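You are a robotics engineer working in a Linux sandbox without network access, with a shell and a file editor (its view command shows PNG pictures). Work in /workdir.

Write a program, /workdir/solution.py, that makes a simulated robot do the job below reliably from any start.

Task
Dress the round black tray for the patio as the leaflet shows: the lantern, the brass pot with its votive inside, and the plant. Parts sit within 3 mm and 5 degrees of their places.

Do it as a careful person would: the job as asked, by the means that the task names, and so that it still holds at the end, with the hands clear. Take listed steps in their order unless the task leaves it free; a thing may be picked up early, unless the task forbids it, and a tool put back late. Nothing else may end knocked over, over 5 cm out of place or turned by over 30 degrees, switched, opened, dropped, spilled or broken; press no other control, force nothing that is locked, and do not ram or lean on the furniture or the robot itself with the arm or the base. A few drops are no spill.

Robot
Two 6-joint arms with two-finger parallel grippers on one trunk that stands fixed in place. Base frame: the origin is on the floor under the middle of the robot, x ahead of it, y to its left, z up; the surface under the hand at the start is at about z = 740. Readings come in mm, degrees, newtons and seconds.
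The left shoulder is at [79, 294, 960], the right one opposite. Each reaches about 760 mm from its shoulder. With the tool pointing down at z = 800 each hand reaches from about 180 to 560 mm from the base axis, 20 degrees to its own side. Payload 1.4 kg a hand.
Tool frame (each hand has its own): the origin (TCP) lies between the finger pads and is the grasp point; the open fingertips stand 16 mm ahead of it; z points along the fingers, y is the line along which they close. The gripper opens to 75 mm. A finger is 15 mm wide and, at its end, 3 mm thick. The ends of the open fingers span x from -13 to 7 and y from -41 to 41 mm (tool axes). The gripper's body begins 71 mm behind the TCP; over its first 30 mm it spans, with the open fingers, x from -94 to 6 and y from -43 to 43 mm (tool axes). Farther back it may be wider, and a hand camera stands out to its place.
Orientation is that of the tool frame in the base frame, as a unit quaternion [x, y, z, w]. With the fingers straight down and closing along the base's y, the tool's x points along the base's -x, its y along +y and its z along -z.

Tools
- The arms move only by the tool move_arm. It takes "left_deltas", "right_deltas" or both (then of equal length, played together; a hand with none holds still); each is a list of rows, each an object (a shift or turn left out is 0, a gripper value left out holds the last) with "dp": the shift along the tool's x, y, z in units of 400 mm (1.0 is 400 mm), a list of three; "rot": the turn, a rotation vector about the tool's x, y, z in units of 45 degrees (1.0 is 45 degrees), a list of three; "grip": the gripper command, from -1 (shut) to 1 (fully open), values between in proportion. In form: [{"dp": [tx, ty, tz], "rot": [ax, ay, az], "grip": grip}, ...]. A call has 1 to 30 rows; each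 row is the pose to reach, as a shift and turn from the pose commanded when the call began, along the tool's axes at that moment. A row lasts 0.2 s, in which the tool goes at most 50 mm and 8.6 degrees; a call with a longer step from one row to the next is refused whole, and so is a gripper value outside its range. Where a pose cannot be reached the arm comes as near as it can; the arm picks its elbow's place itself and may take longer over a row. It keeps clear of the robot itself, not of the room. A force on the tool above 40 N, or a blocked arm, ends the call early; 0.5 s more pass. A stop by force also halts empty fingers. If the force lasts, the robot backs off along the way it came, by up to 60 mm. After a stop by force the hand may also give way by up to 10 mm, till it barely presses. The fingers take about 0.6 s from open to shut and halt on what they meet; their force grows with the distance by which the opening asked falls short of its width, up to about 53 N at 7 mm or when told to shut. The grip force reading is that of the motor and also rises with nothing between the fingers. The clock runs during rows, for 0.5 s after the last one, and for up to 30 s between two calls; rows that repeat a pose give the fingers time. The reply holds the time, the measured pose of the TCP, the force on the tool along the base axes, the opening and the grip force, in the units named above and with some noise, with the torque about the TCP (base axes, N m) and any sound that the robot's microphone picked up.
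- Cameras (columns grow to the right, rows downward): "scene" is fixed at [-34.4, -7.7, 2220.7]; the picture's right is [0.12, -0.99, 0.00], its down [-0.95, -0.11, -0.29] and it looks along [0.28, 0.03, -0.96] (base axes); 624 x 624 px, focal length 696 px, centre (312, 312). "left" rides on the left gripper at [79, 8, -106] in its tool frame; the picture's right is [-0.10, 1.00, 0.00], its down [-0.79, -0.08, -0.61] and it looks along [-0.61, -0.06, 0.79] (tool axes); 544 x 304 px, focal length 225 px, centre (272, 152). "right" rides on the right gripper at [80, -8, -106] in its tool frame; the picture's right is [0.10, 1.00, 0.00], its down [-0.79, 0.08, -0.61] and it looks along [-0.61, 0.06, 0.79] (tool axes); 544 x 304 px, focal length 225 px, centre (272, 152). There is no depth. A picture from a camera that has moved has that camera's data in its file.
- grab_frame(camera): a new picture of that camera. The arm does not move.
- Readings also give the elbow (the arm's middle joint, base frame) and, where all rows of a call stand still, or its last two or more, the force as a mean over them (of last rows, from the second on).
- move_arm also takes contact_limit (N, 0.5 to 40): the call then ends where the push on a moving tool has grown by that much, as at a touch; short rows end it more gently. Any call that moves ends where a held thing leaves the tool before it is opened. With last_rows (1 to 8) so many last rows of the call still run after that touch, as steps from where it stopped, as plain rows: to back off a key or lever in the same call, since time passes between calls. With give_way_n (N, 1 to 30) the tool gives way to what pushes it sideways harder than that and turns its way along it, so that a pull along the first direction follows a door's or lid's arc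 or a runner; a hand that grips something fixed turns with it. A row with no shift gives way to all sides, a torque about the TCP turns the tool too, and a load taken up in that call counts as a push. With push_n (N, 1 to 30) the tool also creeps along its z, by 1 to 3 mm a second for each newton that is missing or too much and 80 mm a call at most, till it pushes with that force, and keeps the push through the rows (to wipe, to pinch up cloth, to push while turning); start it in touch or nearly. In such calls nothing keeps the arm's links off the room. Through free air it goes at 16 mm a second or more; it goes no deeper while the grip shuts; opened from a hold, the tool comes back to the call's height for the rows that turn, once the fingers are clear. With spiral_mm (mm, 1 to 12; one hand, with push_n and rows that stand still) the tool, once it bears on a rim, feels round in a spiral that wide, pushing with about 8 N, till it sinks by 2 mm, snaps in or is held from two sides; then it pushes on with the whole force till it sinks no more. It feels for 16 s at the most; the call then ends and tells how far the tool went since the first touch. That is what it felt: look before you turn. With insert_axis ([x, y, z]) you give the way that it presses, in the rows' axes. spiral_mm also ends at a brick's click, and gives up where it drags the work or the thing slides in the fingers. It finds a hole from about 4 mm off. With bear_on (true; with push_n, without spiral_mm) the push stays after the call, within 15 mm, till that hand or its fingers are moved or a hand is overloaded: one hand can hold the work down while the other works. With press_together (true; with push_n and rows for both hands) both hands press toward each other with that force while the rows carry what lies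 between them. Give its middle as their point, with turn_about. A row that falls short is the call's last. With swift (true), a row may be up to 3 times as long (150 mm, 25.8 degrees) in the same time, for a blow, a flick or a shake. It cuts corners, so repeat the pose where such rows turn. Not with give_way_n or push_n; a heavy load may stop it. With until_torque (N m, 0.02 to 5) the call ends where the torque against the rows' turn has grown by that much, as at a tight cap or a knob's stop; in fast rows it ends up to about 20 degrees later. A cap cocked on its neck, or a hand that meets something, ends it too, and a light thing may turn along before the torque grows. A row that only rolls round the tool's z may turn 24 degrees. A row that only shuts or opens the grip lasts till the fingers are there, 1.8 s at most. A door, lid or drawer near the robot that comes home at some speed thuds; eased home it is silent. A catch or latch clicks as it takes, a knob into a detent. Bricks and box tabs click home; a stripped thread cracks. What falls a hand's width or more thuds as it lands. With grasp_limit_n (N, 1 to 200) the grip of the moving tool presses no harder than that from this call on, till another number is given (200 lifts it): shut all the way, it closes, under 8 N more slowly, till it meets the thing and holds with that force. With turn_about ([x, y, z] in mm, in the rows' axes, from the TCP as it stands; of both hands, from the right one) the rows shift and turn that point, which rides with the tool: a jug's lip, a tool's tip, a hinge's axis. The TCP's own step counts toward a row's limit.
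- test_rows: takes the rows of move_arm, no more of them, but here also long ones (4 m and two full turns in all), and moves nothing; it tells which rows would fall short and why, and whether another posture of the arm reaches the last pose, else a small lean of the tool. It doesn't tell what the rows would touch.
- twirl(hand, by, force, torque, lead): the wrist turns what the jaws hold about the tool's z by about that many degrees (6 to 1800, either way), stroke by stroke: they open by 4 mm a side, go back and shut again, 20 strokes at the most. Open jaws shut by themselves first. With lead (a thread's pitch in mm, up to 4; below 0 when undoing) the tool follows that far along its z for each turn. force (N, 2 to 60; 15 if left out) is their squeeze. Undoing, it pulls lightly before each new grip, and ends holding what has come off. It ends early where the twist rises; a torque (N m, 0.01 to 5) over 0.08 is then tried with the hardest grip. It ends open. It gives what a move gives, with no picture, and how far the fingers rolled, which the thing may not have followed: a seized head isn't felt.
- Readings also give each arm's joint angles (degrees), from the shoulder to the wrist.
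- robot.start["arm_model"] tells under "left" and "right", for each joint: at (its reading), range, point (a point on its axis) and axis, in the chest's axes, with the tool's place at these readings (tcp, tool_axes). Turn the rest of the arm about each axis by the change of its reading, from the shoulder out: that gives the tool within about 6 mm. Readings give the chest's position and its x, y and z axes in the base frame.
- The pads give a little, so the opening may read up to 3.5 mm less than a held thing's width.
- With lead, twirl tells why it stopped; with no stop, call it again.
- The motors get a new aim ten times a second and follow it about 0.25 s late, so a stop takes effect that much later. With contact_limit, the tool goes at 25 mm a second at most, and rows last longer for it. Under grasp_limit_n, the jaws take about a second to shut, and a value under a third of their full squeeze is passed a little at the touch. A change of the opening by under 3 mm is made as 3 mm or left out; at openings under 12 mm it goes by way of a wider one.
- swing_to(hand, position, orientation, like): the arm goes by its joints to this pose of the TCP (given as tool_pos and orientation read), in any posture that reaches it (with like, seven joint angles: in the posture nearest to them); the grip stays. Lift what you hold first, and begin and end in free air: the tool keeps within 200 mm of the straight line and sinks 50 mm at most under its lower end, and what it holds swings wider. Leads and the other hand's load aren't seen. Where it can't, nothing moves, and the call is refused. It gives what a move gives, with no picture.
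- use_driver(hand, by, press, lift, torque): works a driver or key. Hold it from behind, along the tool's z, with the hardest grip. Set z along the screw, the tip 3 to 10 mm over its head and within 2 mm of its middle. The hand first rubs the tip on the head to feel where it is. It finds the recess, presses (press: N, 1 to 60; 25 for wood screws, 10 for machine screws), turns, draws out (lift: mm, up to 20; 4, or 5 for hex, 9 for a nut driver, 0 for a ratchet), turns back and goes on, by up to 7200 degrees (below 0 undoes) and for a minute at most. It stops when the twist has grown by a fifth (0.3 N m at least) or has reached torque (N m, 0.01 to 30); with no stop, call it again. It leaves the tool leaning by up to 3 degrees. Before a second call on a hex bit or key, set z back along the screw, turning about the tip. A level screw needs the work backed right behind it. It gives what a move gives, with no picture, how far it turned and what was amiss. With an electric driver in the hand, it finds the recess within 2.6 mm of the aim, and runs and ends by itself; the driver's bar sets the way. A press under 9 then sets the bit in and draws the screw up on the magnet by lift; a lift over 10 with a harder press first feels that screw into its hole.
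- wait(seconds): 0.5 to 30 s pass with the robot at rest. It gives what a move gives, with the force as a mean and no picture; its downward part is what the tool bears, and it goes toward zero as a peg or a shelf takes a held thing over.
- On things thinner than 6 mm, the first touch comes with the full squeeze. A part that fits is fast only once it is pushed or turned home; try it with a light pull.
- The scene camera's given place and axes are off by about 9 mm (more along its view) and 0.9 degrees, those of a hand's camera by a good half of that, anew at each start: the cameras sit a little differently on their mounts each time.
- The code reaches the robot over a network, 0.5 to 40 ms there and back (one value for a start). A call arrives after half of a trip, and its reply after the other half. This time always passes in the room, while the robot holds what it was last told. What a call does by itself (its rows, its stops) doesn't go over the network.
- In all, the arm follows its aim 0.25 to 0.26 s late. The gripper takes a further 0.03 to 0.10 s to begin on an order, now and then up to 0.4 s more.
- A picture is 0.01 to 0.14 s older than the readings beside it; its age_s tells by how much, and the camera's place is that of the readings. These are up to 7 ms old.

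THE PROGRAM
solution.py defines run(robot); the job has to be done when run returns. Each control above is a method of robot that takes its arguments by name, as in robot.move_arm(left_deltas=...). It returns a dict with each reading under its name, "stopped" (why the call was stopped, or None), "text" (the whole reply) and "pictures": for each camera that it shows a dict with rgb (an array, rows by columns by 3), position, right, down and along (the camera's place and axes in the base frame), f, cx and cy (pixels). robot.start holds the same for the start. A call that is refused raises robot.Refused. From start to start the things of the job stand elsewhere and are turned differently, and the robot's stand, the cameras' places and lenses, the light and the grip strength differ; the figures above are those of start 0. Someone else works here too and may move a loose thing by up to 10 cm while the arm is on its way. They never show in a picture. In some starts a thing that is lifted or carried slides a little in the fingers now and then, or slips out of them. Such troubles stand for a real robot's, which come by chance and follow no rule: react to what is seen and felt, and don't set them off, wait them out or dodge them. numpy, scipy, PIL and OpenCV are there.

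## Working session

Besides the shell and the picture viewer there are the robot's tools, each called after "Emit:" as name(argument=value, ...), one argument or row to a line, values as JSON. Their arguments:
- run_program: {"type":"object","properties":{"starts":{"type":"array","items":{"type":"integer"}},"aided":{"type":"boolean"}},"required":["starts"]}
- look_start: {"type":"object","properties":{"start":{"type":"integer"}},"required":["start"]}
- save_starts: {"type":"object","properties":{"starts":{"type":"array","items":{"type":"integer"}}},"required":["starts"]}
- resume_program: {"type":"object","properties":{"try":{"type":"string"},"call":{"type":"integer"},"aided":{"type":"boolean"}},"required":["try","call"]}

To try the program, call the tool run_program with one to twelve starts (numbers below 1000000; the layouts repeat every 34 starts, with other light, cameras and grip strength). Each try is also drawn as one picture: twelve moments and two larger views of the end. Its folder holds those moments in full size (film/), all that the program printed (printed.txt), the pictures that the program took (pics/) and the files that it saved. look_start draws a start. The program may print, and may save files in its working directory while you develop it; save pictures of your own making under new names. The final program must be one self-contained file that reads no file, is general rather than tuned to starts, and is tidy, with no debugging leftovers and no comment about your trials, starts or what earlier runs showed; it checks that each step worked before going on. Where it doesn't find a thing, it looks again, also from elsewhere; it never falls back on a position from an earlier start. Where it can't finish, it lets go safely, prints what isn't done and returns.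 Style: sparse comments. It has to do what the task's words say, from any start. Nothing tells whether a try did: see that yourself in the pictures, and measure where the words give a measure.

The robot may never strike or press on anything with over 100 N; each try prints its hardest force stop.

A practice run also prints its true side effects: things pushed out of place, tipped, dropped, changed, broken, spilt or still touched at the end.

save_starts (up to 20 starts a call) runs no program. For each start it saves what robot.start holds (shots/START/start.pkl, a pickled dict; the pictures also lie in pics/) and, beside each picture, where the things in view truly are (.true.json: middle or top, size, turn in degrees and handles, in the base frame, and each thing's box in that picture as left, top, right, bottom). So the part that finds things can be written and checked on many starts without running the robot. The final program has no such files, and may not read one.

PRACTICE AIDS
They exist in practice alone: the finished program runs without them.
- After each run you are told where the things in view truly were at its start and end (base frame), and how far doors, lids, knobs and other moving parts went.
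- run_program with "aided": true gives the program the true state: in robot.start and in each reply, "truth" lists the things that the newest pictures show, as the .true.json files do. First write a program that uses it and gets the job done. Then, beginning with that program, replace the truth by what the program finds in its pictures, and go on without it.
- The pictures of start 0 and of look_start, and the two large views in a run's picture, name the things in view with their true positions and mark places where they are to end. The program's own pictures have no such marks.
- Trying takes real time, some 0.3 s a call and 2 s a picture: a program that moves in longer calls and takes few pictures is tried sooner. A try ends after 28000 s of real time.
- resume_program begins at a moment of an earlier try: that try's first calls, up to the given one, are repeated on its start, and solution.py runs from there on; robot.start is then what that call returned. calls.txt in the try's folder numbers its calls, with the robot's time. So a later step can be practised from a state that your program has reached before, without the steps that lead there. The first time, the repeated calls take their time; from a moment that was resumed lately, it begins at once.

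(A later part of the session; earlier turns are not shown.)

```bash
cd /workdir; cat src/a_geom.py src/b_shapes.py src/c_arm.py
```

```text
"""Dress the patio tray as its leaflet shows.

Both arms calibrate themselves from their hand cameras while they work: one Kalman filter holds
the arms' errors and the poses of all parts, and is fed by the parts' outlines in the pictures.
Lengths are in mm, angles in radians, poses are 4 x 4 matrices.
"""
import itertools

import cv2
import numpy as np
from scipy.linalg import block_diag
from scipy.spatial.transform import Rotation

RAD = np.pi / 180
TABLE = 740.
X, Y, Z = 0, 1, 2
norm = np.linalg.norm


class Trouble(Exception):
    """A step did not work out."""


# ---------------------------------------------------------------- poses

def spin(axis, angle):
    angle = np.asarray(angle, float)
    i, j = (axis + 1) % 3, (axis + 2) % 3
    T = np.tile(np.eye(4), angle.shape + (1, 1))
    T[..., i, i] = T[..., j, j] = np.cos(angle)
    T[..., j, i] = np.sin(angle)
    T[..., i, j] = -T[..., j, i]
    return T


def shift(x=0., y=0., z=0.):
    p = np.stack(np.broadcast_arrays(x, y, z), -1)
    T = np.tile(np.eye(4), p.shape[:-1] + (1, 1))
    T[..., :3, 3] = p
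    return T


def pose(R, p):
    T = np.tile(np.eye(4), np.broadcast_shapes(np.shape(R)[:-2], np.shape(p)[:-1]) + (1, 1))
    T[..., :3, :3], T[..., :3, 3] = R, p
    return T


def inverse(T):
    R = T[..., :3, :3].swapaxes(-1, -2)
    return pose(R, -(R @ T[..., :3, 3:])[..., 0])


def carry(T, points):
    return points @ T[..., :3, :3].swapaxes(-1, -2) + T[..., None, :3, 3]


def turn(vector):
    return Rotation.from_rotvec(vector).as_matrix()


def nudged(T, step):
    """T shifted and turned about its own origin, along its parent's axes."""
    step = np.asarray(step, float)
    return pose(turn(step[..., 3:]) @ T[..., :3, :3], T[..., :3, 3] + step[..., :3])


def gap(A, B):
    """The step that nudges B to A."""
    R = A[:3, :3] @ B[:3, :3].T
    return np.r_[A[:3, 3] - B[:3, 3], Rotation.from_matrix(R).as_rotvec()]


def along(axis, origin):
    """A pose whose z is this axis, with its y level."""
    return shift(*origin) @ spin(Z, np.arctan2(axis[Y], axis[X])) @ spin(Y, np.arccos(np.clip(axis[Z], -1, 1)))


def lever(offset):
    """Maps a step about one point to the same step about a point this far from it."""
    M = np.eye(6)
    M[:3, 3:] = np.cross(np.eye(3), offset).T
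    return M


def both(R):
    return block_diag(R[:3, :3], R[:3, :3])


def unit(v):
    return v / np.maximum(norm(v, axis=-1, keepdims=True), 1e-9)


def wrap(angle, period=2 * np.pi):
    return (angle + period / 2) % period - period / 2


def sigmas(mm, degrees):
    return np.r_[np.broadcast_to(mm, 3), np.broadcast_to(degrees, 3) * RAD]


def grid(*axes):
    return [a.ravel() for a in np.meshgrid(*axes, indexing='ij')]


# ---------------------------------------------------------------- kinematics

OFFSET, UPPER, FORE, WRIST, CRANK = 20., 264., 252.24, 74., 13.76 * RAD
TCP = np.array([44., 0., 166.3])
LOW = np.array([-130, -84, 7, -85.5, -85.5, -115]) * RAD
HIGH = np.array([130, 114, 171, 85.5, 85.5, 115]) * RAD


def chain(shoulder, q):
    """The tool's pose, and a point on and the axis of each joint."""
    swing = spin(Z, q[..., 0])
    out, side, up = (swing[..., :3, k] for k in range(3))
    pitch = q[..., 1] + q[..., 2] + q[..., 3]
    points = [shoulder + 0 * out, shoulder + OFFSET * out]
    for length, a in ((UPPER, q[..., 1]), (FORE, q[..., 1] + q[..., 2] - CRANK), (WRIST, pitch)):
        points.append(points[-1] + length * (out * np.sin(a)[..., None] + up * np.cos(a)[..., None]))
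    link = swing @ spin(Y, pitch)
    T = link @ spin(X, -q[..., 4]) @ spin(Z, q[..., 5])
    T[..., :3, 3] = points[-1] + T[..., :3, :3] @ TCP
    axes = [up, side, side, side, -link[..., :3, 0], T[..., :3, 2]]
    return T, np.stack(points + points[-1:], -2), np.stack(axes, -2)


def joints_for(shoulder, T):
    """Joint angles for tool poses; NaN where they are too far."""
    w = T[..., :3, 3] - T[..., :3, :3] @ TCP - shoulder
    swing = np.arctan2(w[..., Y], w[..., X])
    M = spin(Z, -swing) @ T
    pitch = np.arctan2(M[..., 0, 2], M[..., 2, 2]) % (2 * np.pi)
    u = np.hypot(w[..., X], w[..., Y]) - OFFSET - WRIST * np.sin(pitch)
    v = w[..., Z] - WRIST * np.cos(pitch)
    c = (u * u + v * v - UPPER ** 2 - FORE ** 2) / (2 * UPPER * FORE)
    bend = np.arccos(np.where(abs(c) <= 1, c, np.nan))
    lift = np.arctan2(u, v) - np.arctan2(FORE * np.sin(bend), UPPER + FORE * c)
    return np.stack([swing, lift, bend + CRANK, pitch - lift - bend - CRANK,
                     np.arcsin(np.clip(M[..., 1, 2], -1, 1)), np.arctan2(M[..., 1, 0], M[..., 1, 1])], -1)


def within(q, spare=0.):
    return ((q > LOW + spare) & (q < HIGH - spare) & (q[..., 2:3] > 24 * RAD + spare)).all(-1)


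def load_lever(points, axes, spot):
    """Torque at each joint (N m) from one kilogram at this spot."""
    return (np.cross(spot[..., None, :] - points, [0, 0, -9.8e-3]) * axes).sum(-1)


def own_weight(points, axes):
    p = [points[..., k, :] for k in range(5)]
    lumps = ((1.2, (p[1] + p[2]) / 2, 2), (1., (p[2] + p[3]) / 2, 3), (.5, p[3], 3), (.9, p[4] + 60 * axes[..., 5, :], 5))
    return sum(kg * load_lever(points, axes, spot) * (np.arange(6) < last) for kg, spot, last in lumps)


class Belief:
    """The joint covariance of all that is estimated. Each owner takes its corrections by nudge()."""

    def __init__(self):
        self.P = np.zeros((0, 0))
        self.owners = []

    def add(self, owner, sigma):
        self.owners.append(owner)
        self.P = block_diag(self.P, np.diag(np.square(sigma)))
        return np.arange(len(self.P) - len(sigma), len(self.P))

    def reset(self, index, sigma):
        self.P[index] = self.P[:, index] = 0
        self.loosen(index, sigma)

    def loosen(self, index, sigma, axes=None):
        noise = np.diag(np.square(sigma))
        self.P[np.ix_(index, index)] += noise if axes is None else axes @ noise @ axes.T

    def remap(self, index, J):
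        self.P[index] = J @ self.P
        self.P[:, index] = self.P @ J.T

    def fuse(self, measure, H):
        """measure() gives what is still unexplained and its Jacobian; H is its information."""
        total = np.zeros(len(self.P))
        for _ in range(3):
            left, J = measure()
            PJ = self.P @ J.T
            gain = PJ @ np.linalg.solve(np.eye(len(H)) + H @ J @ PJ, H)
            step = gain @ (left + J @ total) - total
            total += step
            for owner in self.owners:
                owner.nudge(step[owner.index])
        self.P -= gain @ PJ.T
        self.P = (self.P + self.P.T) / 2


# ---------------------------------------------------------------- shapes

FOCAL, CENTRE, WIDTH, HEIGHT = 224.7, np.array([271.5, 151.5]), 544, 304
TINTS = np.float32([[1, -.5, -.5], [-1, -.5, -.7], [.5, -.5, 1], [.15, 0, 1], [0, 1, -.6], [0, -1, .1], [0, 0, 0]])
PALE, DARK, BRASS, GOLD, PINK, GREEN, ANY = range(7)
ALL, NEAR, FAR = 0, 1, -1
IN, OUT, EITHER = 1, -1, 0


class Shape:
    """A profile, revolved about z or drawn out along y, and the edges that show in a picture.

    rings: radius, height, tint, the side that has the tint, the arc that shows[, centre x, y].
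    walls: radius and height at both ends, tint. lines: two ends, tint; the tint lies to the left.
    fades: a tint that is lost in the hand's shadow. give: how far it may be brushed.
    """
    PAD, CELL = 40., .5

    def __init__(self, profile, rings=(), walls=(), lines=(), depth=None, paint=(), kg=0., tip=False, give=0., fades=None):
        self.profile = np.array(profile, float)
        self.rings, self.walls, self.lines, self.depth, self.paint, self.kg = rings, walls, lines, depth, paint, kg
        self.tip, self.give, self.fades = tip, give, fades
        self.radius, self.height = abs(self.profile[:, 0]).max(), self.profile[:, 1].max()
        self.span = np.sqrt(self.radius ** 2 + self.height ** 2 / 4 + (depth or 0) ** 2 / 4)
        self.corner = np.array([-self.radius, 0]) - self.PAD
        cells = ((np.array([self.radius, self.height]) + self.PAD - self.corner) / self.CELL).astype(int)
        solid = np.zeros(cells[::-1] + 1, np.uint8)
        for side in (1,) if depth else (1, -1):
            cv2.fillPoly(solid, [np.int32(np.round((self.profile * [side, 1] - self.corner) / self.CELL))], 1)
        self.field = (cv2.distanceTransform(1 - solid, cv2.DIST_L2, 5)
                      - cv2.distanceTransform(solid, cv2.DIST_L2, 5) + solid) * self.CELL
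        if depth:
            self.skin = np.array([(x, y, z) for x, z in subdivide(self.profile, 40) for y in np.linspace(-depth / 2, depth / 2, 15)])
        else:
            hull = cv2.convexHull(np.float32(np.vstack([self.profile, self.profile * [0, 1]])))[:, 0]
            rim = subdivide(self.profile if self.profile[1, 0] < 5 else np.vstack([hull, hull[:1]]), 22)
            self.skin = np.vstack([circle(r, z, np.linspace(0, 2 * np.pi, int(r / 3) + 4)[1:]) for r, z in rim if r > 2])

    def distance(self, p):
        across = p[..., X] if self.depth else np.hypot(p[..., X], p[..., Y])
        u, v = (across - self.corner[0]) / self.CELL + .5, (p[..., Z] - self.corner[1]) / self.CELL + .5
        i, j = np.clip(u, 0, self.field.shape[1] - 1), np.clip(v, 0, self.field.shape[0] - 1)
        d = self.field[j.astype(int), i.astype(int)] + .7 * self.CELL * np.maximum(abs(u - i), abs(v - j))
        return np.maximum(d, abs(p[..., Y]) - self.depth / 2) if self.depth else d

    def edges(self, T, plain=False):
        """Points, directions, tints and sides of the edges that face a camera; T is the pose it sees."""
        eye = inverse(T)[:3, 3]
        bearing, rows = np.arctan2(eye[Y], eye[X]), []

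        def count(length, middle, most):
            return int(np.clip(length * FOCAL / norm(eye - middle) / 3, 4, most))

        def add(points, way, tint, side):
            rows.append(np.c_[points, way + 0 * points, np.tile([tint, side], (len(points), 1))])

        for r, z, tint, side, arc, *centre in self.rings:
            if plain and centre:
                continue
            middle = np.r_[centre or (0, 0), z]
            a = bearing + np.linspace(0, 2 * np.pi, max(10, count(2 * np.pi * r, middle, 140)), endpoint=False)
            out = circle(1, 0, a)
            sight = unit(eye - middle - r * out)
            keep = (sight[:, Z] > .2) & (arc * (sight * out).sum(1) >= 0)
            add((middle + r * out)[keep], np.cross([0, 0, 1], out[keep]), tint, side)
        for r0, z0, r1, z1, tint in self.walls:
            aside = np.hypot(eye[X], eye[Y])
            if aside > 1.5 * max(r0, r1):
                length = np.hypot(r1 - r0, z1 - z0) * aside / norm(eye - [0, 0, z1])
                f = np.linspace(0, 1, count(length, [0, 0, z1], 30))[:, None]
                for side in (1, -1):
                    a = bearing + side * np.arccos(r0 / aside)
                    ends = circle(r0, z0, a), circle(r1, z1, a)
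                    add(ends[0] + f * (ends[1] - ends[0]), side * unit(ends[1] - ends[0]), tint, IN)
                if self.tip:
                    across = circle(1, 0, bearing + np.pi / 2)
                    down, a = np.cross(across, unit(eye)), np.linspace(-1.1, 1.1, 6)[:, None]
                    down *= -np.sign(down[Z])
                    add([0, 0, r0] + r0 * (down * np.cos(a) + across * np.sin(a)), across * np.cos(a) - down * np.sin(a), tint, IN)
        for a, b, tint in self.lines:
            a, b = np.array(a, float), np.array(b, float)
            n = count(norm(b - a), (a + b) / 2, 40)
            add(a + (np.arange(n)[:, None] + .5) / n * (b - a), unit(b - a), tint, IN)
        return np.vstack(rows)

    def sketch(self, round_one):
        """A few of the edges, as seen from above and, for a round shape, from the side of its x."""
        eye = np.array([200., 0, 400] if round_one else [0, 0, 500.])
        edges = self.edges(shift(*-eye), True)
        edges = edges[~self.hides(edges[:, :3], eye, 2., -.8)]
        return edges[::len(edges) // 40 + 1]

    def hides(self, points, eye, start, skin):
        """Which of these points, given in its own frame, it hides from the eye."""
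        sight = unit(eye - points)
        middle = [0, 0, self.height / 2] - points
        nearest = (middle * sight).sum(1)
        hidden = (norm(middle - nearest[:, None] * sight, axis=1) < self.span) & (nearest > -self.span)
        if hidden.any():
            t = np.maximum(nearest[hidden] - self.span, start)[:, None] + np.arange(0, 2 * self.span, max(1.5, 2 * skin))
            inside = self.distance(points[hidden, None] + sight[hidden, None] * t[..., None]) < skin
            hidden[hidden] = (inside & (t < norm(eye - points[hidden], axis=1)[:, None])).any(1)
        return hidden


def circle(r, z, a):
    return np.stack([r * np.cos(a), r * np.sin(a), z + 0 * a], -1)


def subdivide(points, step):
    points = np.asarray(points, float)
    parts = [np.linspace(a, b, int(norm(b - a) / step) + 1, endpoint=False) for a, b in zip(points, points[1:])]
    return np.vstack(parts + [points[-1:]])


def outline(corners, tint):
    return [(a, b, tint) for a, b in zip(corners, corners[1:])]


HOLES = circle(34.6, 78.1, (45 + 90 * np.arange(4)) * RAD)
SOCKETS = circle(56.6, 40., (45 + 90 * np.arange(4)) * RAD)
FINGER = np.array([[-42, 0, -37.9], [-16.7, 0, 1.6], [-4.5, 0, 15.4], [5.7, 0, 15.3], [7.2, 2.1, 14.1],
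                   [9.3, 5.7, -15.4], [12.5, 18.1, -53.8], [17.4, 15.1, -63.2]])
OPEN = 75.

SHAPES = {
    'tray': Shape(
        [(0, 0), (159.5, 0), (161, 19.5), (157.5, 19.5), (156, 6), (0, 6)],
        [(160.7, 18, DARK, IN, FAR), (159, 3.5, DARK, IN, NEAR), (155, 8.3, PALE, IN, FAR)],
        paint=[(130, 6, 'black'), (60, 6, 'black')]),
    'lantern base': Shape(
        [(0, 0), (56, 0), (59.5, 4), (59.5, 15.5), (55.3, 15.5), (55.3, 7), (28.2, 7), (28.2, 27.5), (24, 27.5), (24, 7), (0, 7)],
        [(59.25, 15.3, PALE, IN, ALL), (55.15, 14.7, PALE, OUT, FAR), (28.2, 27.3, PALE, IN, ALL), (24, 27, PALE, OUT, ALL)],
        paint=[(52, 10, 'white'), (35, 10, 'white'), (4, 20, 'white')], kg=.15),
    'candle': Shape(
        [(0, 0), (23, 0), (23, 79.5), (4, 78), (3, 90), (0, 90)],
        [(22.4, 79.5, PALE, IN, FAR), (22.9, 1.3, PALE, IN, NEAR)], [(23, 6, 23, 76, PALE)],
        paint=[(14, 79, 'cream'), (14, 40, 'cream'), (14, 5, 'cream')], kg=.08, fades=PALE),
    'sleeve': Shape(
        [(48.2, 0), (54, 0), (54, 149.5), (48.2, 149.5), (48.2, 0)],
        [(54.1, 149.2, PALE, IN, ALL), (48.2, 149.4, PALE, OUT, ALL), (53.8, .9, PALE, IN, NEAR)], [(54, 5, 54, 145, PALE)],
        paint=[(51, 149, 'white')], kg=.2),
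    'lantern lid': Shape(
        [(0, 0), (47, 0), (47, 6), (55, 6), (55, 10.5), (41, 15), (40, 21), (9, 25), (11, 27), (11, 42.5), (0, 42.5)],
        [(55.3, 10.2, PALE, IN, ALL), (40.1, 20.7, PALE, IN, NEAR), (41.2, 16.8, PALE, OUT, NEAR),
         (11.4, 41, PALE, OUT, FAR), (10.9, 26.3, PALE, OUT, NEAR)],
        paint=[(48, 12, 'white'), (30, 22, 'white'), (5, 42, 'black')], kg=.1),
    'pot': Shape(
        [(0, 0), (42, 0), (52, 16), (52.5, 61.5), (48.6, 61.5), (48.6, 20), (41, 4.5), (23, 4.5), (23, 12), (21, 12), (21, 4.5), (0, 4.5)],
        [(52.3, 61.3, BRASS, IN, ALL), (48.6, 61.3, BRASS, OUT, ALL), (41.4, 5, BRASS, IN, FAR),
         (22.1, 12, BRASS, OUT, FAR), (20.4, 5.6, BRASS, IN, FAR)],
        paint=[(46, 60, 'brass'), (25, 30, 'brass')], kg=.2),
    'votive': Shape(
        [(0, 0), (20, 0), (20, 43.5), (17.5, 43.5), (17.5, 37), (0, 37)],
        [(19.8, 43, PINK, IN, FAR), (17.8, 37.3, PALE, IN, FAR), (17.6, 43, PALE, IN, NEAR), (19.5, .8, PINK, IN, NEAR)],
        [(20, 4, 20, 40, PINK)], paint=[(18.5, 42, 'pink'), (7, 40, 'cream')], kg=.05, fades=PINK),
    'pot lid': Shape(
        [(0, 0), (47.5, 0), (47.5, 5), (52.3, 5), (52.3, 9.5), (30, 21), (5, 27), (8, 31), (8, 44), (0, 44.5)],
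        [(52.1, 9.5, GOLD, IN, ALL), (6.7, 42.5, BRASS, IN, ALL)],
        paint=[(45, 12, 'brass'), (22, 22, 'brass')], kg=.1),
    'planter': Shape(
        [(0, 0), (53, 0), (56.3, 97), (51.1, 97), (51.1, 77.5), (0, 77.5)],
        [(56.6, 96.7, PALE, IN, ALL), (51.1, 96.6, PALE, OUT, ALL)]
        + [(r, z, PALE, side, ALL, x, y) for x, y, z in HOLES for r, side in ((7.05, IN), (4.05, OUT))],
        paint=[(53.8, 97, 'white'), (12, 80, 'moss')], kg=.4),
    'sprig': Shape(
        [(0, 0), (3.5, 2), (3.5, 62), (17, 72), (22, 90), (22, 118), (12, 136), (0, 138)],
        walls=[(3.5, 5, 3.5, 55, GREEN)], kg=.02, tip=True, give=4),
    'block': Shape(
        [(-55, 0), (55, 0), (55, 40), (-55, 40)], depth=110,
        lines=outline([(55, 55, 40), (-55, 55, 40), (-55, -55, 40), (55, -55, 40), (55, 55, 40)], PALE),
        rings=[(4.3, z, PALE, OUT, ALL, x, y) for x, y, z in SOCKETS],
        paint=[(48, 40, 'white'), (20, 40, 'white')]),
    'leaflet': Shape(
        [(0, 0), (193, 0), (193, 4), (134, 4), (134, 265)], depth=420,
        lines=outline([(80, 210, 158), (0, 210, 1), (0, -210, 1), (80, -210, 158)], PALE)),
    'hand': Shape(
        [(0, 0), (9, 0), (9, 9)],
        lines=outline((FINGER + [0, OPEN / 2, 0])[::-1], DARK) + outline((FINGER + [0, OPEN / 2, 0]) * [1, -1, 1], DARK)),
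}


# ---------------------------------------------------------------- arms

MOUNTS = {'left': (-28.441, -31.367, 91.766), 'right': (-30.581, -27.72, 81.083)}
ZERO, WOBBLE, LASH, FLEX, FOOT, LENS = (slice(6 * k, 6 * k + 6) for k in range(6))
WOBBLE_SIZE = np.array([.06, .06, .07, .12, .12, .1]) * RAD
STIFFNESS = np.array([80., 80, 80, 10, 10, 10])
FINGER_CUTS = ((16, -4.5, 6, 2.5), (9, -10, 7.5, 3), (1, -17, 8, 3.8), (-8, -23, 9, 5), (-17, -29, 9.5, 6.3),
               (-28, -36, 10.5, 10), (-40, -48, 11.5, 14), (-52, -68, 12.5, 18), (-62, -94, 14, 18))
FINGER_DOTS = np.array([(x, y, z) for z, back, front, thick in FINGER_CUTS
                        for x in np.linspace(back, front, int((front - back) / 22) + 2) for y in (0, thick)])
BODY_BALLS = np.array([(x, y, -76, 15) for x in (-76, -44, -8) for y in (-30, 0, 30)]
                      + [(-44, 0, z, 33) for z in (-100, -130, -160, -185)] + [(-80, 0, -100, 16)]
                      + [(x, 0, -118, 10) for x in (5, 25, 45, 62)] + [(85, 0, -115, 26)], float)


def hand_dots(opening):
    finger = FINGER_DOTS + [0, opening / 2, 0]
    return np.vstack([BODY_BALLS[:, :3], finger, finger * [1, -1, 1]])


class Friction:
    """Learns how far each joint's command has to lead the joint."""

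    def __init__(self):
        self.x = np.r_[np.zeros(6), .33, .45, .3, 1, 1, 1, 0, -.03, -.04, 0, -.5, 0, 0, .125, .16, .35, .1, 0, 0]
        self.P = np.diag(np.r_[[.12] * 6, .08, [.15] * 5, 0, .02, .02, .2, .3, 0, 0, .025, .025, .2, .2, 0, 0] ** 2)

    @staticmethod
    def terms(way, torque, per_kg):
        diagonal = [np.eye(6) * v[..., None] for v in (1 + 0 * way, way, torque, way * abs(torque))]
        return np.concatenate(diagonal + [-(per_kg / STIFFNESS / RAD)[..., None]], -1)

    def expect_load(self, kg):
        self.x[-1] = kg
        self.P[-1] = self.P[:, -1] = 0
        self.P[-1, -1] = (kg / 2) ** 2

    def learn(self, terms, lead, travel):
        self.P[:6, :6] += np.diag(np.full(6, .02 ** 2 + .07 ** 2 * min(travel, 1)))
        noise = .17 ** 2 + (lead - terms @ self.x) ** 2 / 6
        gain = self.P @ terms.T @ np.linalg.inv(terms @ self.P @ terms.T + np.diag(noise))
        self.x += gain @ (lead - terms @ self.x)
        self.P -= gain @ terms @ self.P


class Arm:
    """One arm: where it truly is, and moves that make up for its friction."""

    def __init__(self, job, name):
        self.job, self.name, self.side = job, name, 1 if name == 'left' else -1
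        self.shoulder = np.array([60., 300. * self.side, 960.])
        self.error = np.zeros(36)
        self.error[LASH] = np.array([-.17, -.07, -.03, -.07, -.09, -.08]) * RAD
        self.error[FLEX] = np.array([0, .07, .05, .7, 1., 0]) * RAD
        self.error[FOOT] = sigmas((9, 0, -3), (0, -1, 0))
        self.index = job.belief.add(self, np.r_[
            np.array([.8, .8, .8, 2.5, 1.5, 1.5]) * RAD, WOBBLE_SIZE, np.full(6, .05 * RAD),
            np.array([0, .06, .08, .3, .4, 0]) * RAD, sigmas((7, 2, 3), (.4, .6, 0)), sigmas((4.5, 3, 6), .45)])
        start = job.robot.start
        self.q = self.command = self.reading(start)
        self.width, self.opening = start[name + '_width'], OPEN
        camera = np.r_[start['pictures'][name]['position'], 1]
        self.mount = pose(turn(np.array(MOUNTS[name]) * RAD), (inverse(chain(self.shoulder, self.q)[0]) @ camera)[:3])
        self.lash = np.zeros(6)
        self.friction = Friction()
        self.held = self.hold = None
        self.hand_looks = 0

    def nudge(self, step):
        self.error += step

    def reading(self, reply):
        a, s = reply[self.name + '_joint angles'], -self.side
        q = np.array([s * a[0], a[1], a[3], a[4], s * (90 - a[5]), s * a[6]]) * RAD
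        T, points, axes = chain(self.shoulder, q)
        J = np.cross(axes, T[:3, 3] - points).T
        return q + J.T @ np.linalg.solve(J @ J.T + 30 ** 2 * 20 * np.eye(3), reply[self.name + '_tool_pos'] - T[:3, 3])

    def torques(self, q):
        T, points, axes = chain(self.shoulder, q)
        spot = self.held.T @ [0, 0, self.held.shape.height / 2, 1] if self.held else np.array([0, 0, 0, 1.])
        per_kg = load_lever(points, axes, (T @ spot)[..., :3])
        return own_weight(points, axes) + (self.held.shape.kg if self.held else 0) * per_kg, per_kg

    def slack(self, q, lash):
        e = self.error
        return e[ZERO] + e[WOBBLE] + e[LASH] * lash + e[FLEX] * self.torques(q)[0]

    def footing(self):
        return nudged(shift(*self.shoulder), self.error[FOOT]) @ shift(*-self.shoulder)

    def links(self, q, lash=0.):
        T, points, axes = chain(self.shoulder, q + self.slack(q, lash))
        foot = self.footing()
        return foot @ T, carry(foot, points), axes @ foot[:3, :3].T

    def balls(self, q, opening):
        """Centres and radii of balls that cover the links and the hand, and the tool's pose."""
        T, points, axes = self.links(q)
        links = [points[..., k, :] * (1 - f) + points[..., k + 1, :] * f
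                 for k, steps in ((1, (.45, .7)), (2, (0, .2, .4, .6, .8)), (3, (0,))) for f in steps]
        links.append(points[..., 4, :] + 55 * axes[..., 4, :])
        radii = np.r_[np.full(len(links) - 1, 46.), 38, BODY_BALLS[:, 3], np.zeros(2 * len(FINGER_DOTS))]
        return np.concatenate([np.stack(links, -2), carry(T, hand_dots(opening))], -2), radii, T

    def tool(self):
        return self.links(self.q, self.lash)[0]

    def lens(self):
        return nudged(self.mount, self.error[LENS])

    def camera(self):
        return self.tool() @ self.lens()

    def solve(self, T, lash=0.):
        """The readings at which the tool truly has these poses."""
        bent = joints_for(self.shoulder, inverse(self.footing()) @ T)
        return bent - self.slack(bent - self.slack(bent, lash), lash)

    def jacobian(self, spot, with_lens=False):
        """How a spot that rides on the tool, or on the camera, depends on all estimates."""
        T, points, axes = self.links(self.q, self.lash)
        joints = np.c_[np.cross(axes, spot - points), axes].T
        lens = lever(spot - (T @ self.lens())[:3, 3]) @ both(T) * with_lens
        J = np.zeros((6, len(self.job.belief.P)))
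        J[:, self.index] = np.hstack([joints, joints, joints * self.lash, joints * self.torques(self.q)[0],
                                      lever(spot - points[0]), lens])
        return J

    def moved(self, q, via=()):
        """Follows the play in the joints to a new reading, and lets the local calibration fade."""
        for step in np.diff([self.q, *via, q], axis=0):
            self.lash = np.clip(self.lash + step / (.2 * RAD), -1, 1)
        keep = np.exp(-norm(q - self.q) / (35 * RAD))
        P, index = self.job.belief.P, self.index[WOBBLE]
        P[index] *= keep
        P[:, index] *= keep
        self.job.belief.loosen(index, WOBBLE_SIZE * np.sqrt(1 - keep ** 2))
        self.error[WOBBLE] *= keep
        self.q = q

    def send(self, commands, opening=None, **limits):
        """Plays joint commands, one to a row. False if the robot cut them short."""
        if opening is not None:
            self.opening = opening
        commands = np.clip(commands, LOW - 2.2 * RAD, HIGH + 2.2 * RAD)
        for first in range(0, len(commands), 30):
            part = commands[first:first + 30]
            steps = inverse(chain(self.shoulder, self.command)[0]) @ chain(self.shoulder, part)[0]
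            turns = Rotation.from_matrix(steps[:, :3, :3]).as_rotvec() / (45 * RAD)
            rows = [{'dp': (T[:3, 3] / 400).tolist(), 'rot': w.tolist(), 'grip': 2 * self.opening / OPEN - 1}
                    for T, w in zip(steps, turns)]
            try:
                self.reply = self.job.robot.move_arm(**{self.name + '_deltas': rows}, **limits)
            except self.job.robot.Refused as refusal:
                raise Trouble(f'a move of the {self.name} arm was refused') from refusal
            self.command, self.width = part[-1], self.reply[self.name + '_width']
            short = any('out of reach' in key for key in self.reply)
            if short or self.reply['stopped']:
                dbg('CUT', self.name, self.reply['text'][:300], [k for k in self.reply if 'reach' in k])
                self.command = self.reading(self.reply)
                return False
        return True

    def play(self, path, opening=None, touching=False, hold=1):
        """Follows joint readings, one to a row, with the commands leading by the friction."""
        path = np.vstack([self.q, path])
        steps = np.diff(path, axis=0)
        way = np.sign(steps) * (abs(steps).sum(0) > .08 * RAD)
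        way = np.vstack([way[:1], way])
        for k in range(1, len(way)):
            way[k] = np.where(abs(steps[k - 1]) > .003 * RAD, way[k], way[k - 1])
        commands = path + Friction.terms(way, *self.torques(path)) @ self.friction.x * RAD
        rows = [self.command]
        for u in commands:
            size = gap(*chain(self.shoulder, np.array([u, rows[-1]]))[0])
            n = int(max(norm(size[:3]) / 46, norm(size[3:]) / (8 * RAD))) + 1
            rows.extend(np.linspace(rows[-1], u, n + 1)[1:])
        done = self.send(rows[1:] + rows[-1:] * hold, opening)
        q = self.reading(self.reply)
        run = np.where(np.logical_and.accumulate((way[1:] == way[-1])[::-1])[::-1], steps, 0).sum(0)
        ran = way[-1] * (run + q - path[-1]) > .15 * RAD
        self.moved(q, [q - run - q + path[-1]] if done and len(steps) > 1 and (abs(run - steps.sum(0)) > .1 * RAD).any() else ())
        if not done:
            raise Trouble(f'the {self.name} arm was stopped')
        if not touching:
            terms = Friction.terms(way[-1], *self.torques(q))
            self.friction.learn(terms[ran], (self.command - q)[ran] / RAD, norm(path[-1] - path[0]))
        dbg('play', self.name[0], len(rows), 'q', q / RAD, 'err', (q - path[-1]) / RAD, 'way', way[-1].astype(int), level=2)

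    def travel(self, legs, speed=40., opening=None, touching=False):
        """Runs along legs of closely spaced joint readings, easing in and out of each."""
        path = []
        for leg in legs:
            T = chain(self.shoulder, leg)[0]
            length = np.maximum(norm(np.diff(T[:, :3, 3], axis=0), axis=1), norm(np.diff(leg, axis=0), axis=1) * 330)
            way = np.r_[0, np.cumsum(length + 1e-9)]
            pace = np.minimum(np.arange(int(way[-1] / speed) + 3) + 1, 3.)
            f = np.cumsum(np.minimum(pace, pace[::-1]))
            path.append(np.column_stack([np.interp(f / f[-1] * way[-1], way, joint) for joint in leg.T]))
        self.play(np.vstack(path), opening, touching)

    def line(self, goal, start=None):
        """Joint readings along the straight line to a tool pose."""
        start = self.tool() if start is None else start
        step = gap(goal, start)
        n = int(max(norm(step[:3]) / 12, norm(step[3:]) / (4 * RAD))) + 2
        return self.solve(nudged(start, np.linspace(0, 1, n)[:, None] * step))

    def glide(self, goal, speed=2., touching=False):
        """A slow straight move that ends as exactly at a tool pose as the joints allow."""
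        start, end = self.tool(), self.solve(goal, self.lash)
        end = self.solve(goal, np.clip(self.lash + (end - self.q) / (.2 * RAD), -1, 1))
        step = gap(goal, start)
        f = np.linspace(0, 1, int(np.clip(max(norm(step[:3]), 200 * norm(step[3:])) / speed, 3, 26)) + 1)[:, None]
        path = self.solve(nudged(start, f * step))
        if not np.isfinite(path).all() or not within(end, -2 * RAD):
            raise Trouble(f'the {self.name} arm cannot reach that far')
        self.play((path + (1 - f) * (self.q - path[0]) + f * (end - path[-1]))[1:], touching=touching)

    def grips(self):
        return self.hold.least < self.width < self.hold.width + 9

    def grip(self, opening, newtons=200):
        """Sets the fingers, with the joints relaxed to the middle of their friction."""
        rest = self.q + Friction.terms(np.zeros(6), *self.torques(self.q)) @ self.friction.x * RAD
        done = self.send(np.linspace(self.command, rest, 3)[[1, 2, 2, 2, 2, 2]], opening, grasp_limit_n=newtons)
        for _ in range(8 * (opening == 0)):
            before = self.width
            done = done and self.send(np.array([rest] * 3))
            if before - self.width < .4:
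                break
        self.moved(self.reading(self.reply))
        if not done:
            raise Trouble(f'the {self.name} hand was stopped')
```

```bash
cd /workdir; cat src/d_vision.py; 
```

```text
# ---------------------------------------------------------------- seeing

WOOD = np.array([.56, .44, .31])


class Thing:
    """A thing and its pose: in the room, or in the tool frame of the arm that holds it."""

    def __init__(self, belief, name):
        self.belief, self.name, self.shape = belief, name, SHAPES[name]
        self.index = belief.add(self, np.zeros(6))
        self.T = self.holder = None
        self.missed, self.shaded = 0, False

    def nudge(self, step):
        if self.T is not None:
            self.T = nudged(self.T, step)

    def put(self, T, sigma):
        self.T, self.holder, self.missed, self.shaded = T, None, 0, False
        self.belief.reset(self.index, sigma)

    def pose(self):
        return self.holder.tool() @ self.T if self.holder else self.T

    def spot(self):
        return self.pose()[:3, 3]

    def tilt(self):
        return np.arccos(np.clip(self.pose()[Z, Z], -1, 1))

    def jacobian(self):
        J = self.holder.jacobian(self.spot()) if self.holder else np.zeros((6, len(self.belief.P)))
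        J[:, self.index] = both(self.holder.tool()) if self.holder else np.eye(6)
        return J

    def loosen(self, mm, degrees=0., about=None):
        """Allows for a shift along the room's axes, and for a turn about some point."""
        axes = lever(np.zeros(3) if about is None else self.spot() - about)
        self.belief.loosen(self.index, sigmas(mm, degrees), both(self.holder.tool()).T @ axes if self.holder else axes)

    def hand_to(self, arm):
        """From now on it rides with this arm, or with None stands in the room."""
        T, J = self.pose(), self.jacobian()
        if arm:
            J = both(arm.tool()).T @ (J - arm.jacobian(T[:3, 3]))
            T = inverse(arm.tool()) @ T
            arm.held = self
            arm.friction.expect_load(self.shape.kg)
        elif self.holder:
            self.holder.held = None
            self.holder.friction.expect_load(0)
        self.belief.remap(self.index, J)
        self.T, self.holder = T, arm


def pixels(points):
    return points[..., :2] / np.maximum(points[..., 2:], 1.) * FOCAL + CENTRE


def sample(image, uv, how=cv2.INTER_LINEAR):
    count = uv.size // 2
    flat = np.zeros((count // 256 + 1, 256, 2), np.float32)
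    flat.reshape(-1, 2)[:count] = uv.reshape(-1, 2)
    return cv2.remap(image, flat, None, how).reshape(flat.size // 2, -1)[:count].reshape(uv.shape[:-1] + image.shape[2:])


class Fit:
    """A pose in the camera frame, its information matrix and how well its edges matched."""

    def __init__(self, T, H, count, match):
        self.T, self.H, self.count, self.match = T, H, count, match


class View:
    """One picture from a hand camera."""

    def __init__(self, rgb, arm):
        self.arm, self.rgb = arm, rgb
        self.lab = cv2.GaussianBlur(cv2.cvtColor(np.float32(rgb) / 255, cv2.COLOR_RGB2Lab), (0, 0), .7)
        self.slopes = {}
        self.free = np.ones((HEIGHT, WIDTH), np.uint8)
        self.depth = np.full((HEIGHT, WIDTH), 1e4, np.float32)
        self.fits = {}
        self.camera = arm.camera()

    def mask_hand(self):
        T, half = inverse(self.arm.lens()), self.arm.width / 2
        finger = np.vstack([FINGER, [[-60, 0, -60], [12, 0, -63]]]) + [0, half, 0]
        rail = np.array([[x, y, z] for x, z in ((12, -61), (17, -64), (12, -100), (-60, -100)) for y in (-half - 20, half + 20)])
        for points in (finger[[0, 1, 2, 3, 4, 5, 9, 8]], finger[[0, 5, 6, 7, 9, 8]], rail):
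            for side in (1, -1):
                cv2.fillConvexPoly(self.free, cv2.convexHull(np.int32(pixels(carry(T, points * [1, side, 1])) + .5)), 0)
        self.free = cv2.erode(self.free, np.ones((7, 7), np.uint8), borderValue=0)
        self.depth *= self.free

    def mask_arm(self, arm):
        """Notes what the other arm hides."""
        centres, radii, _ = arm.balls(arm.q, arm.width)
        centres = carry(inverse(self.camera), centres)
        for centre, radius in zip(centres, radii):
            if radius and centre[Z] > max(radius, .5 * norm(centre)):
                size = int(1.15 * radius * FOCAL * norm(centre) / centre[Z] ** 2)
                disc = cv2.circle(np.zeros_like(self.free), np.int32(pixels(centre)).tolist(), size, 1, -1) > 0
                self.depth[disc] = np.minimum(self.depth[disc], centre[Z])
        for finger in np.split(centres[radii == 0], 2):
            if (finger[:, Z] > .3 * norm(finger, axis=1)).all():
                patch = cv2.fillConvexPoly(np.zeros_like(self.free), cv2.convexHull(np.int32(pixels(finger))), 1) > 0
                self.depth[patch] = np.minimum(self.depth[patch], finger[:, Z].mean())

    def shows(self, points):
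        return (points[..., Z] > 25) & (points[..., Z] < sample(self.depth, pixels(points), cv2.INTER_NEAREST))

    def slope(self, tint, blur):
        """The direction in which a tint grows, faded out where it hardly does."""
        if (tint, blur) not in self.slopes:
            image = cv2.GaussianBlur(self.lab if tint == ANY else self.lab @ TINTS[tint], (0, 0), blur)
            g = np.stack([cv2.Sobel(image, cv2.CV_32F, 1, 0), cv2.Sobel(image, cv2.CV_32F, 0, 1)], -1) * (blur + .5) / 8
            if tint == ANY:
                g = np.take_along_axis(g, (g * g).sum(3).argmax(2)[..., None, None], 2)[:, :, 0]
            self.slopes[tint, blur] = g / np.sqrt((g * g).sum(2, keepdims=True) + 3)
        return self.slopes[tint, blur] * self.free[..., None]

    def score(self, edges, poses, blur):
        """How well the edges lie on the picture's, for each of many poses."""
        points = carry(poses, edges[:, :3])
        uv = pixels(points)
        way = unit(pixels(carry(poses, edges[:, :3] + .2 * edges[:, 3:6])) - uv)
        total = np.zeros(uv.shape[:-1])
        for tint in np.unique(edges[:, 6]).astype(int):
            k = edges[:, 6] == tint
            g = sample(self.slope(tint, blur), uv[:, k])
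            fit = g[..., 0] * way[:, k, 1] - g[..., 1] * way[:, k, 0]
            total[:, k] = np.where(edges[k, 7] == EITHER, abs(fit), fit * edges[k, 7])
        return np.maximum(total * total * total, -.2), self.shows(points)

    def visible(self, shape, T, others=(), shaded=False):
        edges = shape.edges(T)
        edges[shaded & (edges[:, 6] == shape.fades), 6:] = ANY, EITHER
        if len(edges):
            edges = edges[self.shows(carry(T, edges[:, :3]))]
        if len(edges) and shape is not SHAPES['hand']:
            edges = edges[~shape.hides(edges[:, :3], inverse(T)[:3, 3], 2., -.8)]
        for other, there in others:
            if len(edges):
                back = inverse(there)
                edges = edges[~other.hides(carry(back @ T, edges[:, :3]), back[:3, 3], 4., 1.5)]
        return edges

    def linear(self, edges, T):
        """Each edge point's pixel, its normal there, and how a step of the pose moves it along that."""
        points = carry(T, edges[:, :3])
        uv = pixels(points)
        way = unit(pixels(carry(T, edges[:, :3] + .2 * edges[:, 3:6])) - uv)
        normal = np.c_[way[:, 1], -way[:, 0]]
        g = np.c_[normal, -(normal * points[:, :2]).sum(1) / points[:, Z]] * FOCAL / points[:, 2:]
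        return uv, normal, np.c_[g, np.cross(points - T[:3, 3], g)]

    def offsets(self, edges, uv, normal, reach):
        """How far along its normal each edge point lies from the picture's edge, and that edge's strength."""
        s = np.arange(-reach - 1, reach + 1.1, .5)
        lab = sample(self.lab, uv[:, None] + normal[:, None] * s[:, None], cv2.INTER_CUBIC)
        change, s = lab[:, 2:] - lab[:, :-2], s[2:-2]
        size = norm(change, axis=2)
        wanted = (change * TINTS[edges[:, 6].astype(int), None]).sum(2)
        wanted = np.where(edges[:, 7:] == EITHER, size, np.minimum(size, 3 * wanted * edges[:, 7:]))[:, 1:-1]
        a, b, c = size[:, :-2], size[:, 1:-1], size[:, 2:]
        peaks = np.where((b >= a) & (b >= c), np.maximum(wanted, 0), 0)
        k = np.arange(len(uv)), (np.sqrt(peaks) * np.exp(-(s / reach) ** 2)).argmax(1)
        fine = .25 * (a - c)[k] / np.minimum((a - 2 * b + c)[k], -1e-6)
        return s[k[1]] + np.clip(fine, -.5, .5), peaks[k]

    def search(self, edges, T, S, spread):
        """The best of many poses drawn from the covariance S, which is worth so many pixels."""
        random = np.random.default_rng(0)
        edges = edges[::max(1, len(edges) // 110)]
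        values, axes = np.linalg.eigh(S)
        root, best, scale = axes * np.sqrt(np.maximum(values, 0)), np.zeros(6), 1.
        while spread * scale > .5:
            blur = float(np.clip(np.round(spread * scale / 4), .5, 4))
            draws = best + scale * random.normal(size=(int(np.clip(250 * spread * scale, 300, 4000)), 6))
            draws[0] = best
            score = self.score(edges, nudged(T, draws @ root.T), blur)[0].mean(1)
            best, scale = draws[(score - .003 * (draws ** 2).sum(1)).argmax()], scale * .35
        return nudged(T, root @ best)

    def fit(self, shape, T, S, others=(), shaded=False):
        """Lays a shape's edges on the picture's, starting from the pose T with the covariance S."""
        edges, start = self.visible(shape, T, others, shaded), T
        if len(edges) < 14:
            return None
        G = self.linear(edges, T)[2]
        spread = np.percentile(np.sqrt(((G @ S) * G).sum(1)), 80)
        if spread > 1:
            T = self.search(edges, T, S, spread)
            edges = self.visible(shape, T, others, shaded)
            if len(edges) < 14:
                return None
        for reach in (3, 2.5, 2, 2, 2):
            uv, normal, G = self.linear(edges, T)
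            d, strength = self.offsets(edges, uv, normal, reach)
            weight = np.clip((strength - .8) / 4, 0, 1) / (1 + (d / (.28 * reach)) ** 2) ** 1.5 / .45 ** 2
            swell = edges[:, 7] * weight
            pull, total = G.T @ swell, abs(swell).sum() + 1 / (1. if shape.tip else .15) ** 2
            H = G.T @ (G * weight[:, None]) - np.outer(pull, pull) / total
            b = G.T @ (weight * d) - pull * (swell @ d) / total
            off = gap(T, start)
            step = S @ np.linalg.solve(np.eye(6) + H @ S, b + H @ off) - off
            T, b = nudged(T, step), b - H @ step
        rest = np.linalg.solve(H + np.diag(sigmas(30, 20) ** -2), b)
        fit = Fit(T, H, len(edges), np.mean((abs(d) < .9) & (strength > 1.8)))
        fit.rest, fit.edges = rest, edges
        fit.d, fit.weight, fit.G = d, weight, G  # dbg
        return fit

    def colours(self, wood):
        """Masks of the parts' colours, with the light's cast taken out by the table's colour."""
        h, s, v = cv2.split(cv2.cvtColor(cv2.GaussianBlur(np.float32(self.rgb), (0, 0), .8) * np.float32(WOOD / wood), cv2.COLOR_RGB2HSV))
        masks = {'black': (v < .42) & (s < .3), 'white': (v > .38) & (s < .22),
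                 'cream': (v > .42) & (s > .09) & (s < .36) & (h > 36) & (h < 70),
                 'brass': (h > 24) & (h < 62) & ((s > .62) | (h > 43) & (s > .35)),
                 'pink': ((h > 320) | (h < 24)) & (s > .14),
                 'moss': (h > 54) & (h < 115) & (s > .15) & (v < .55)}
        return {name: np.uint8(mask) * self.free for name, mask in masks.items()}
```

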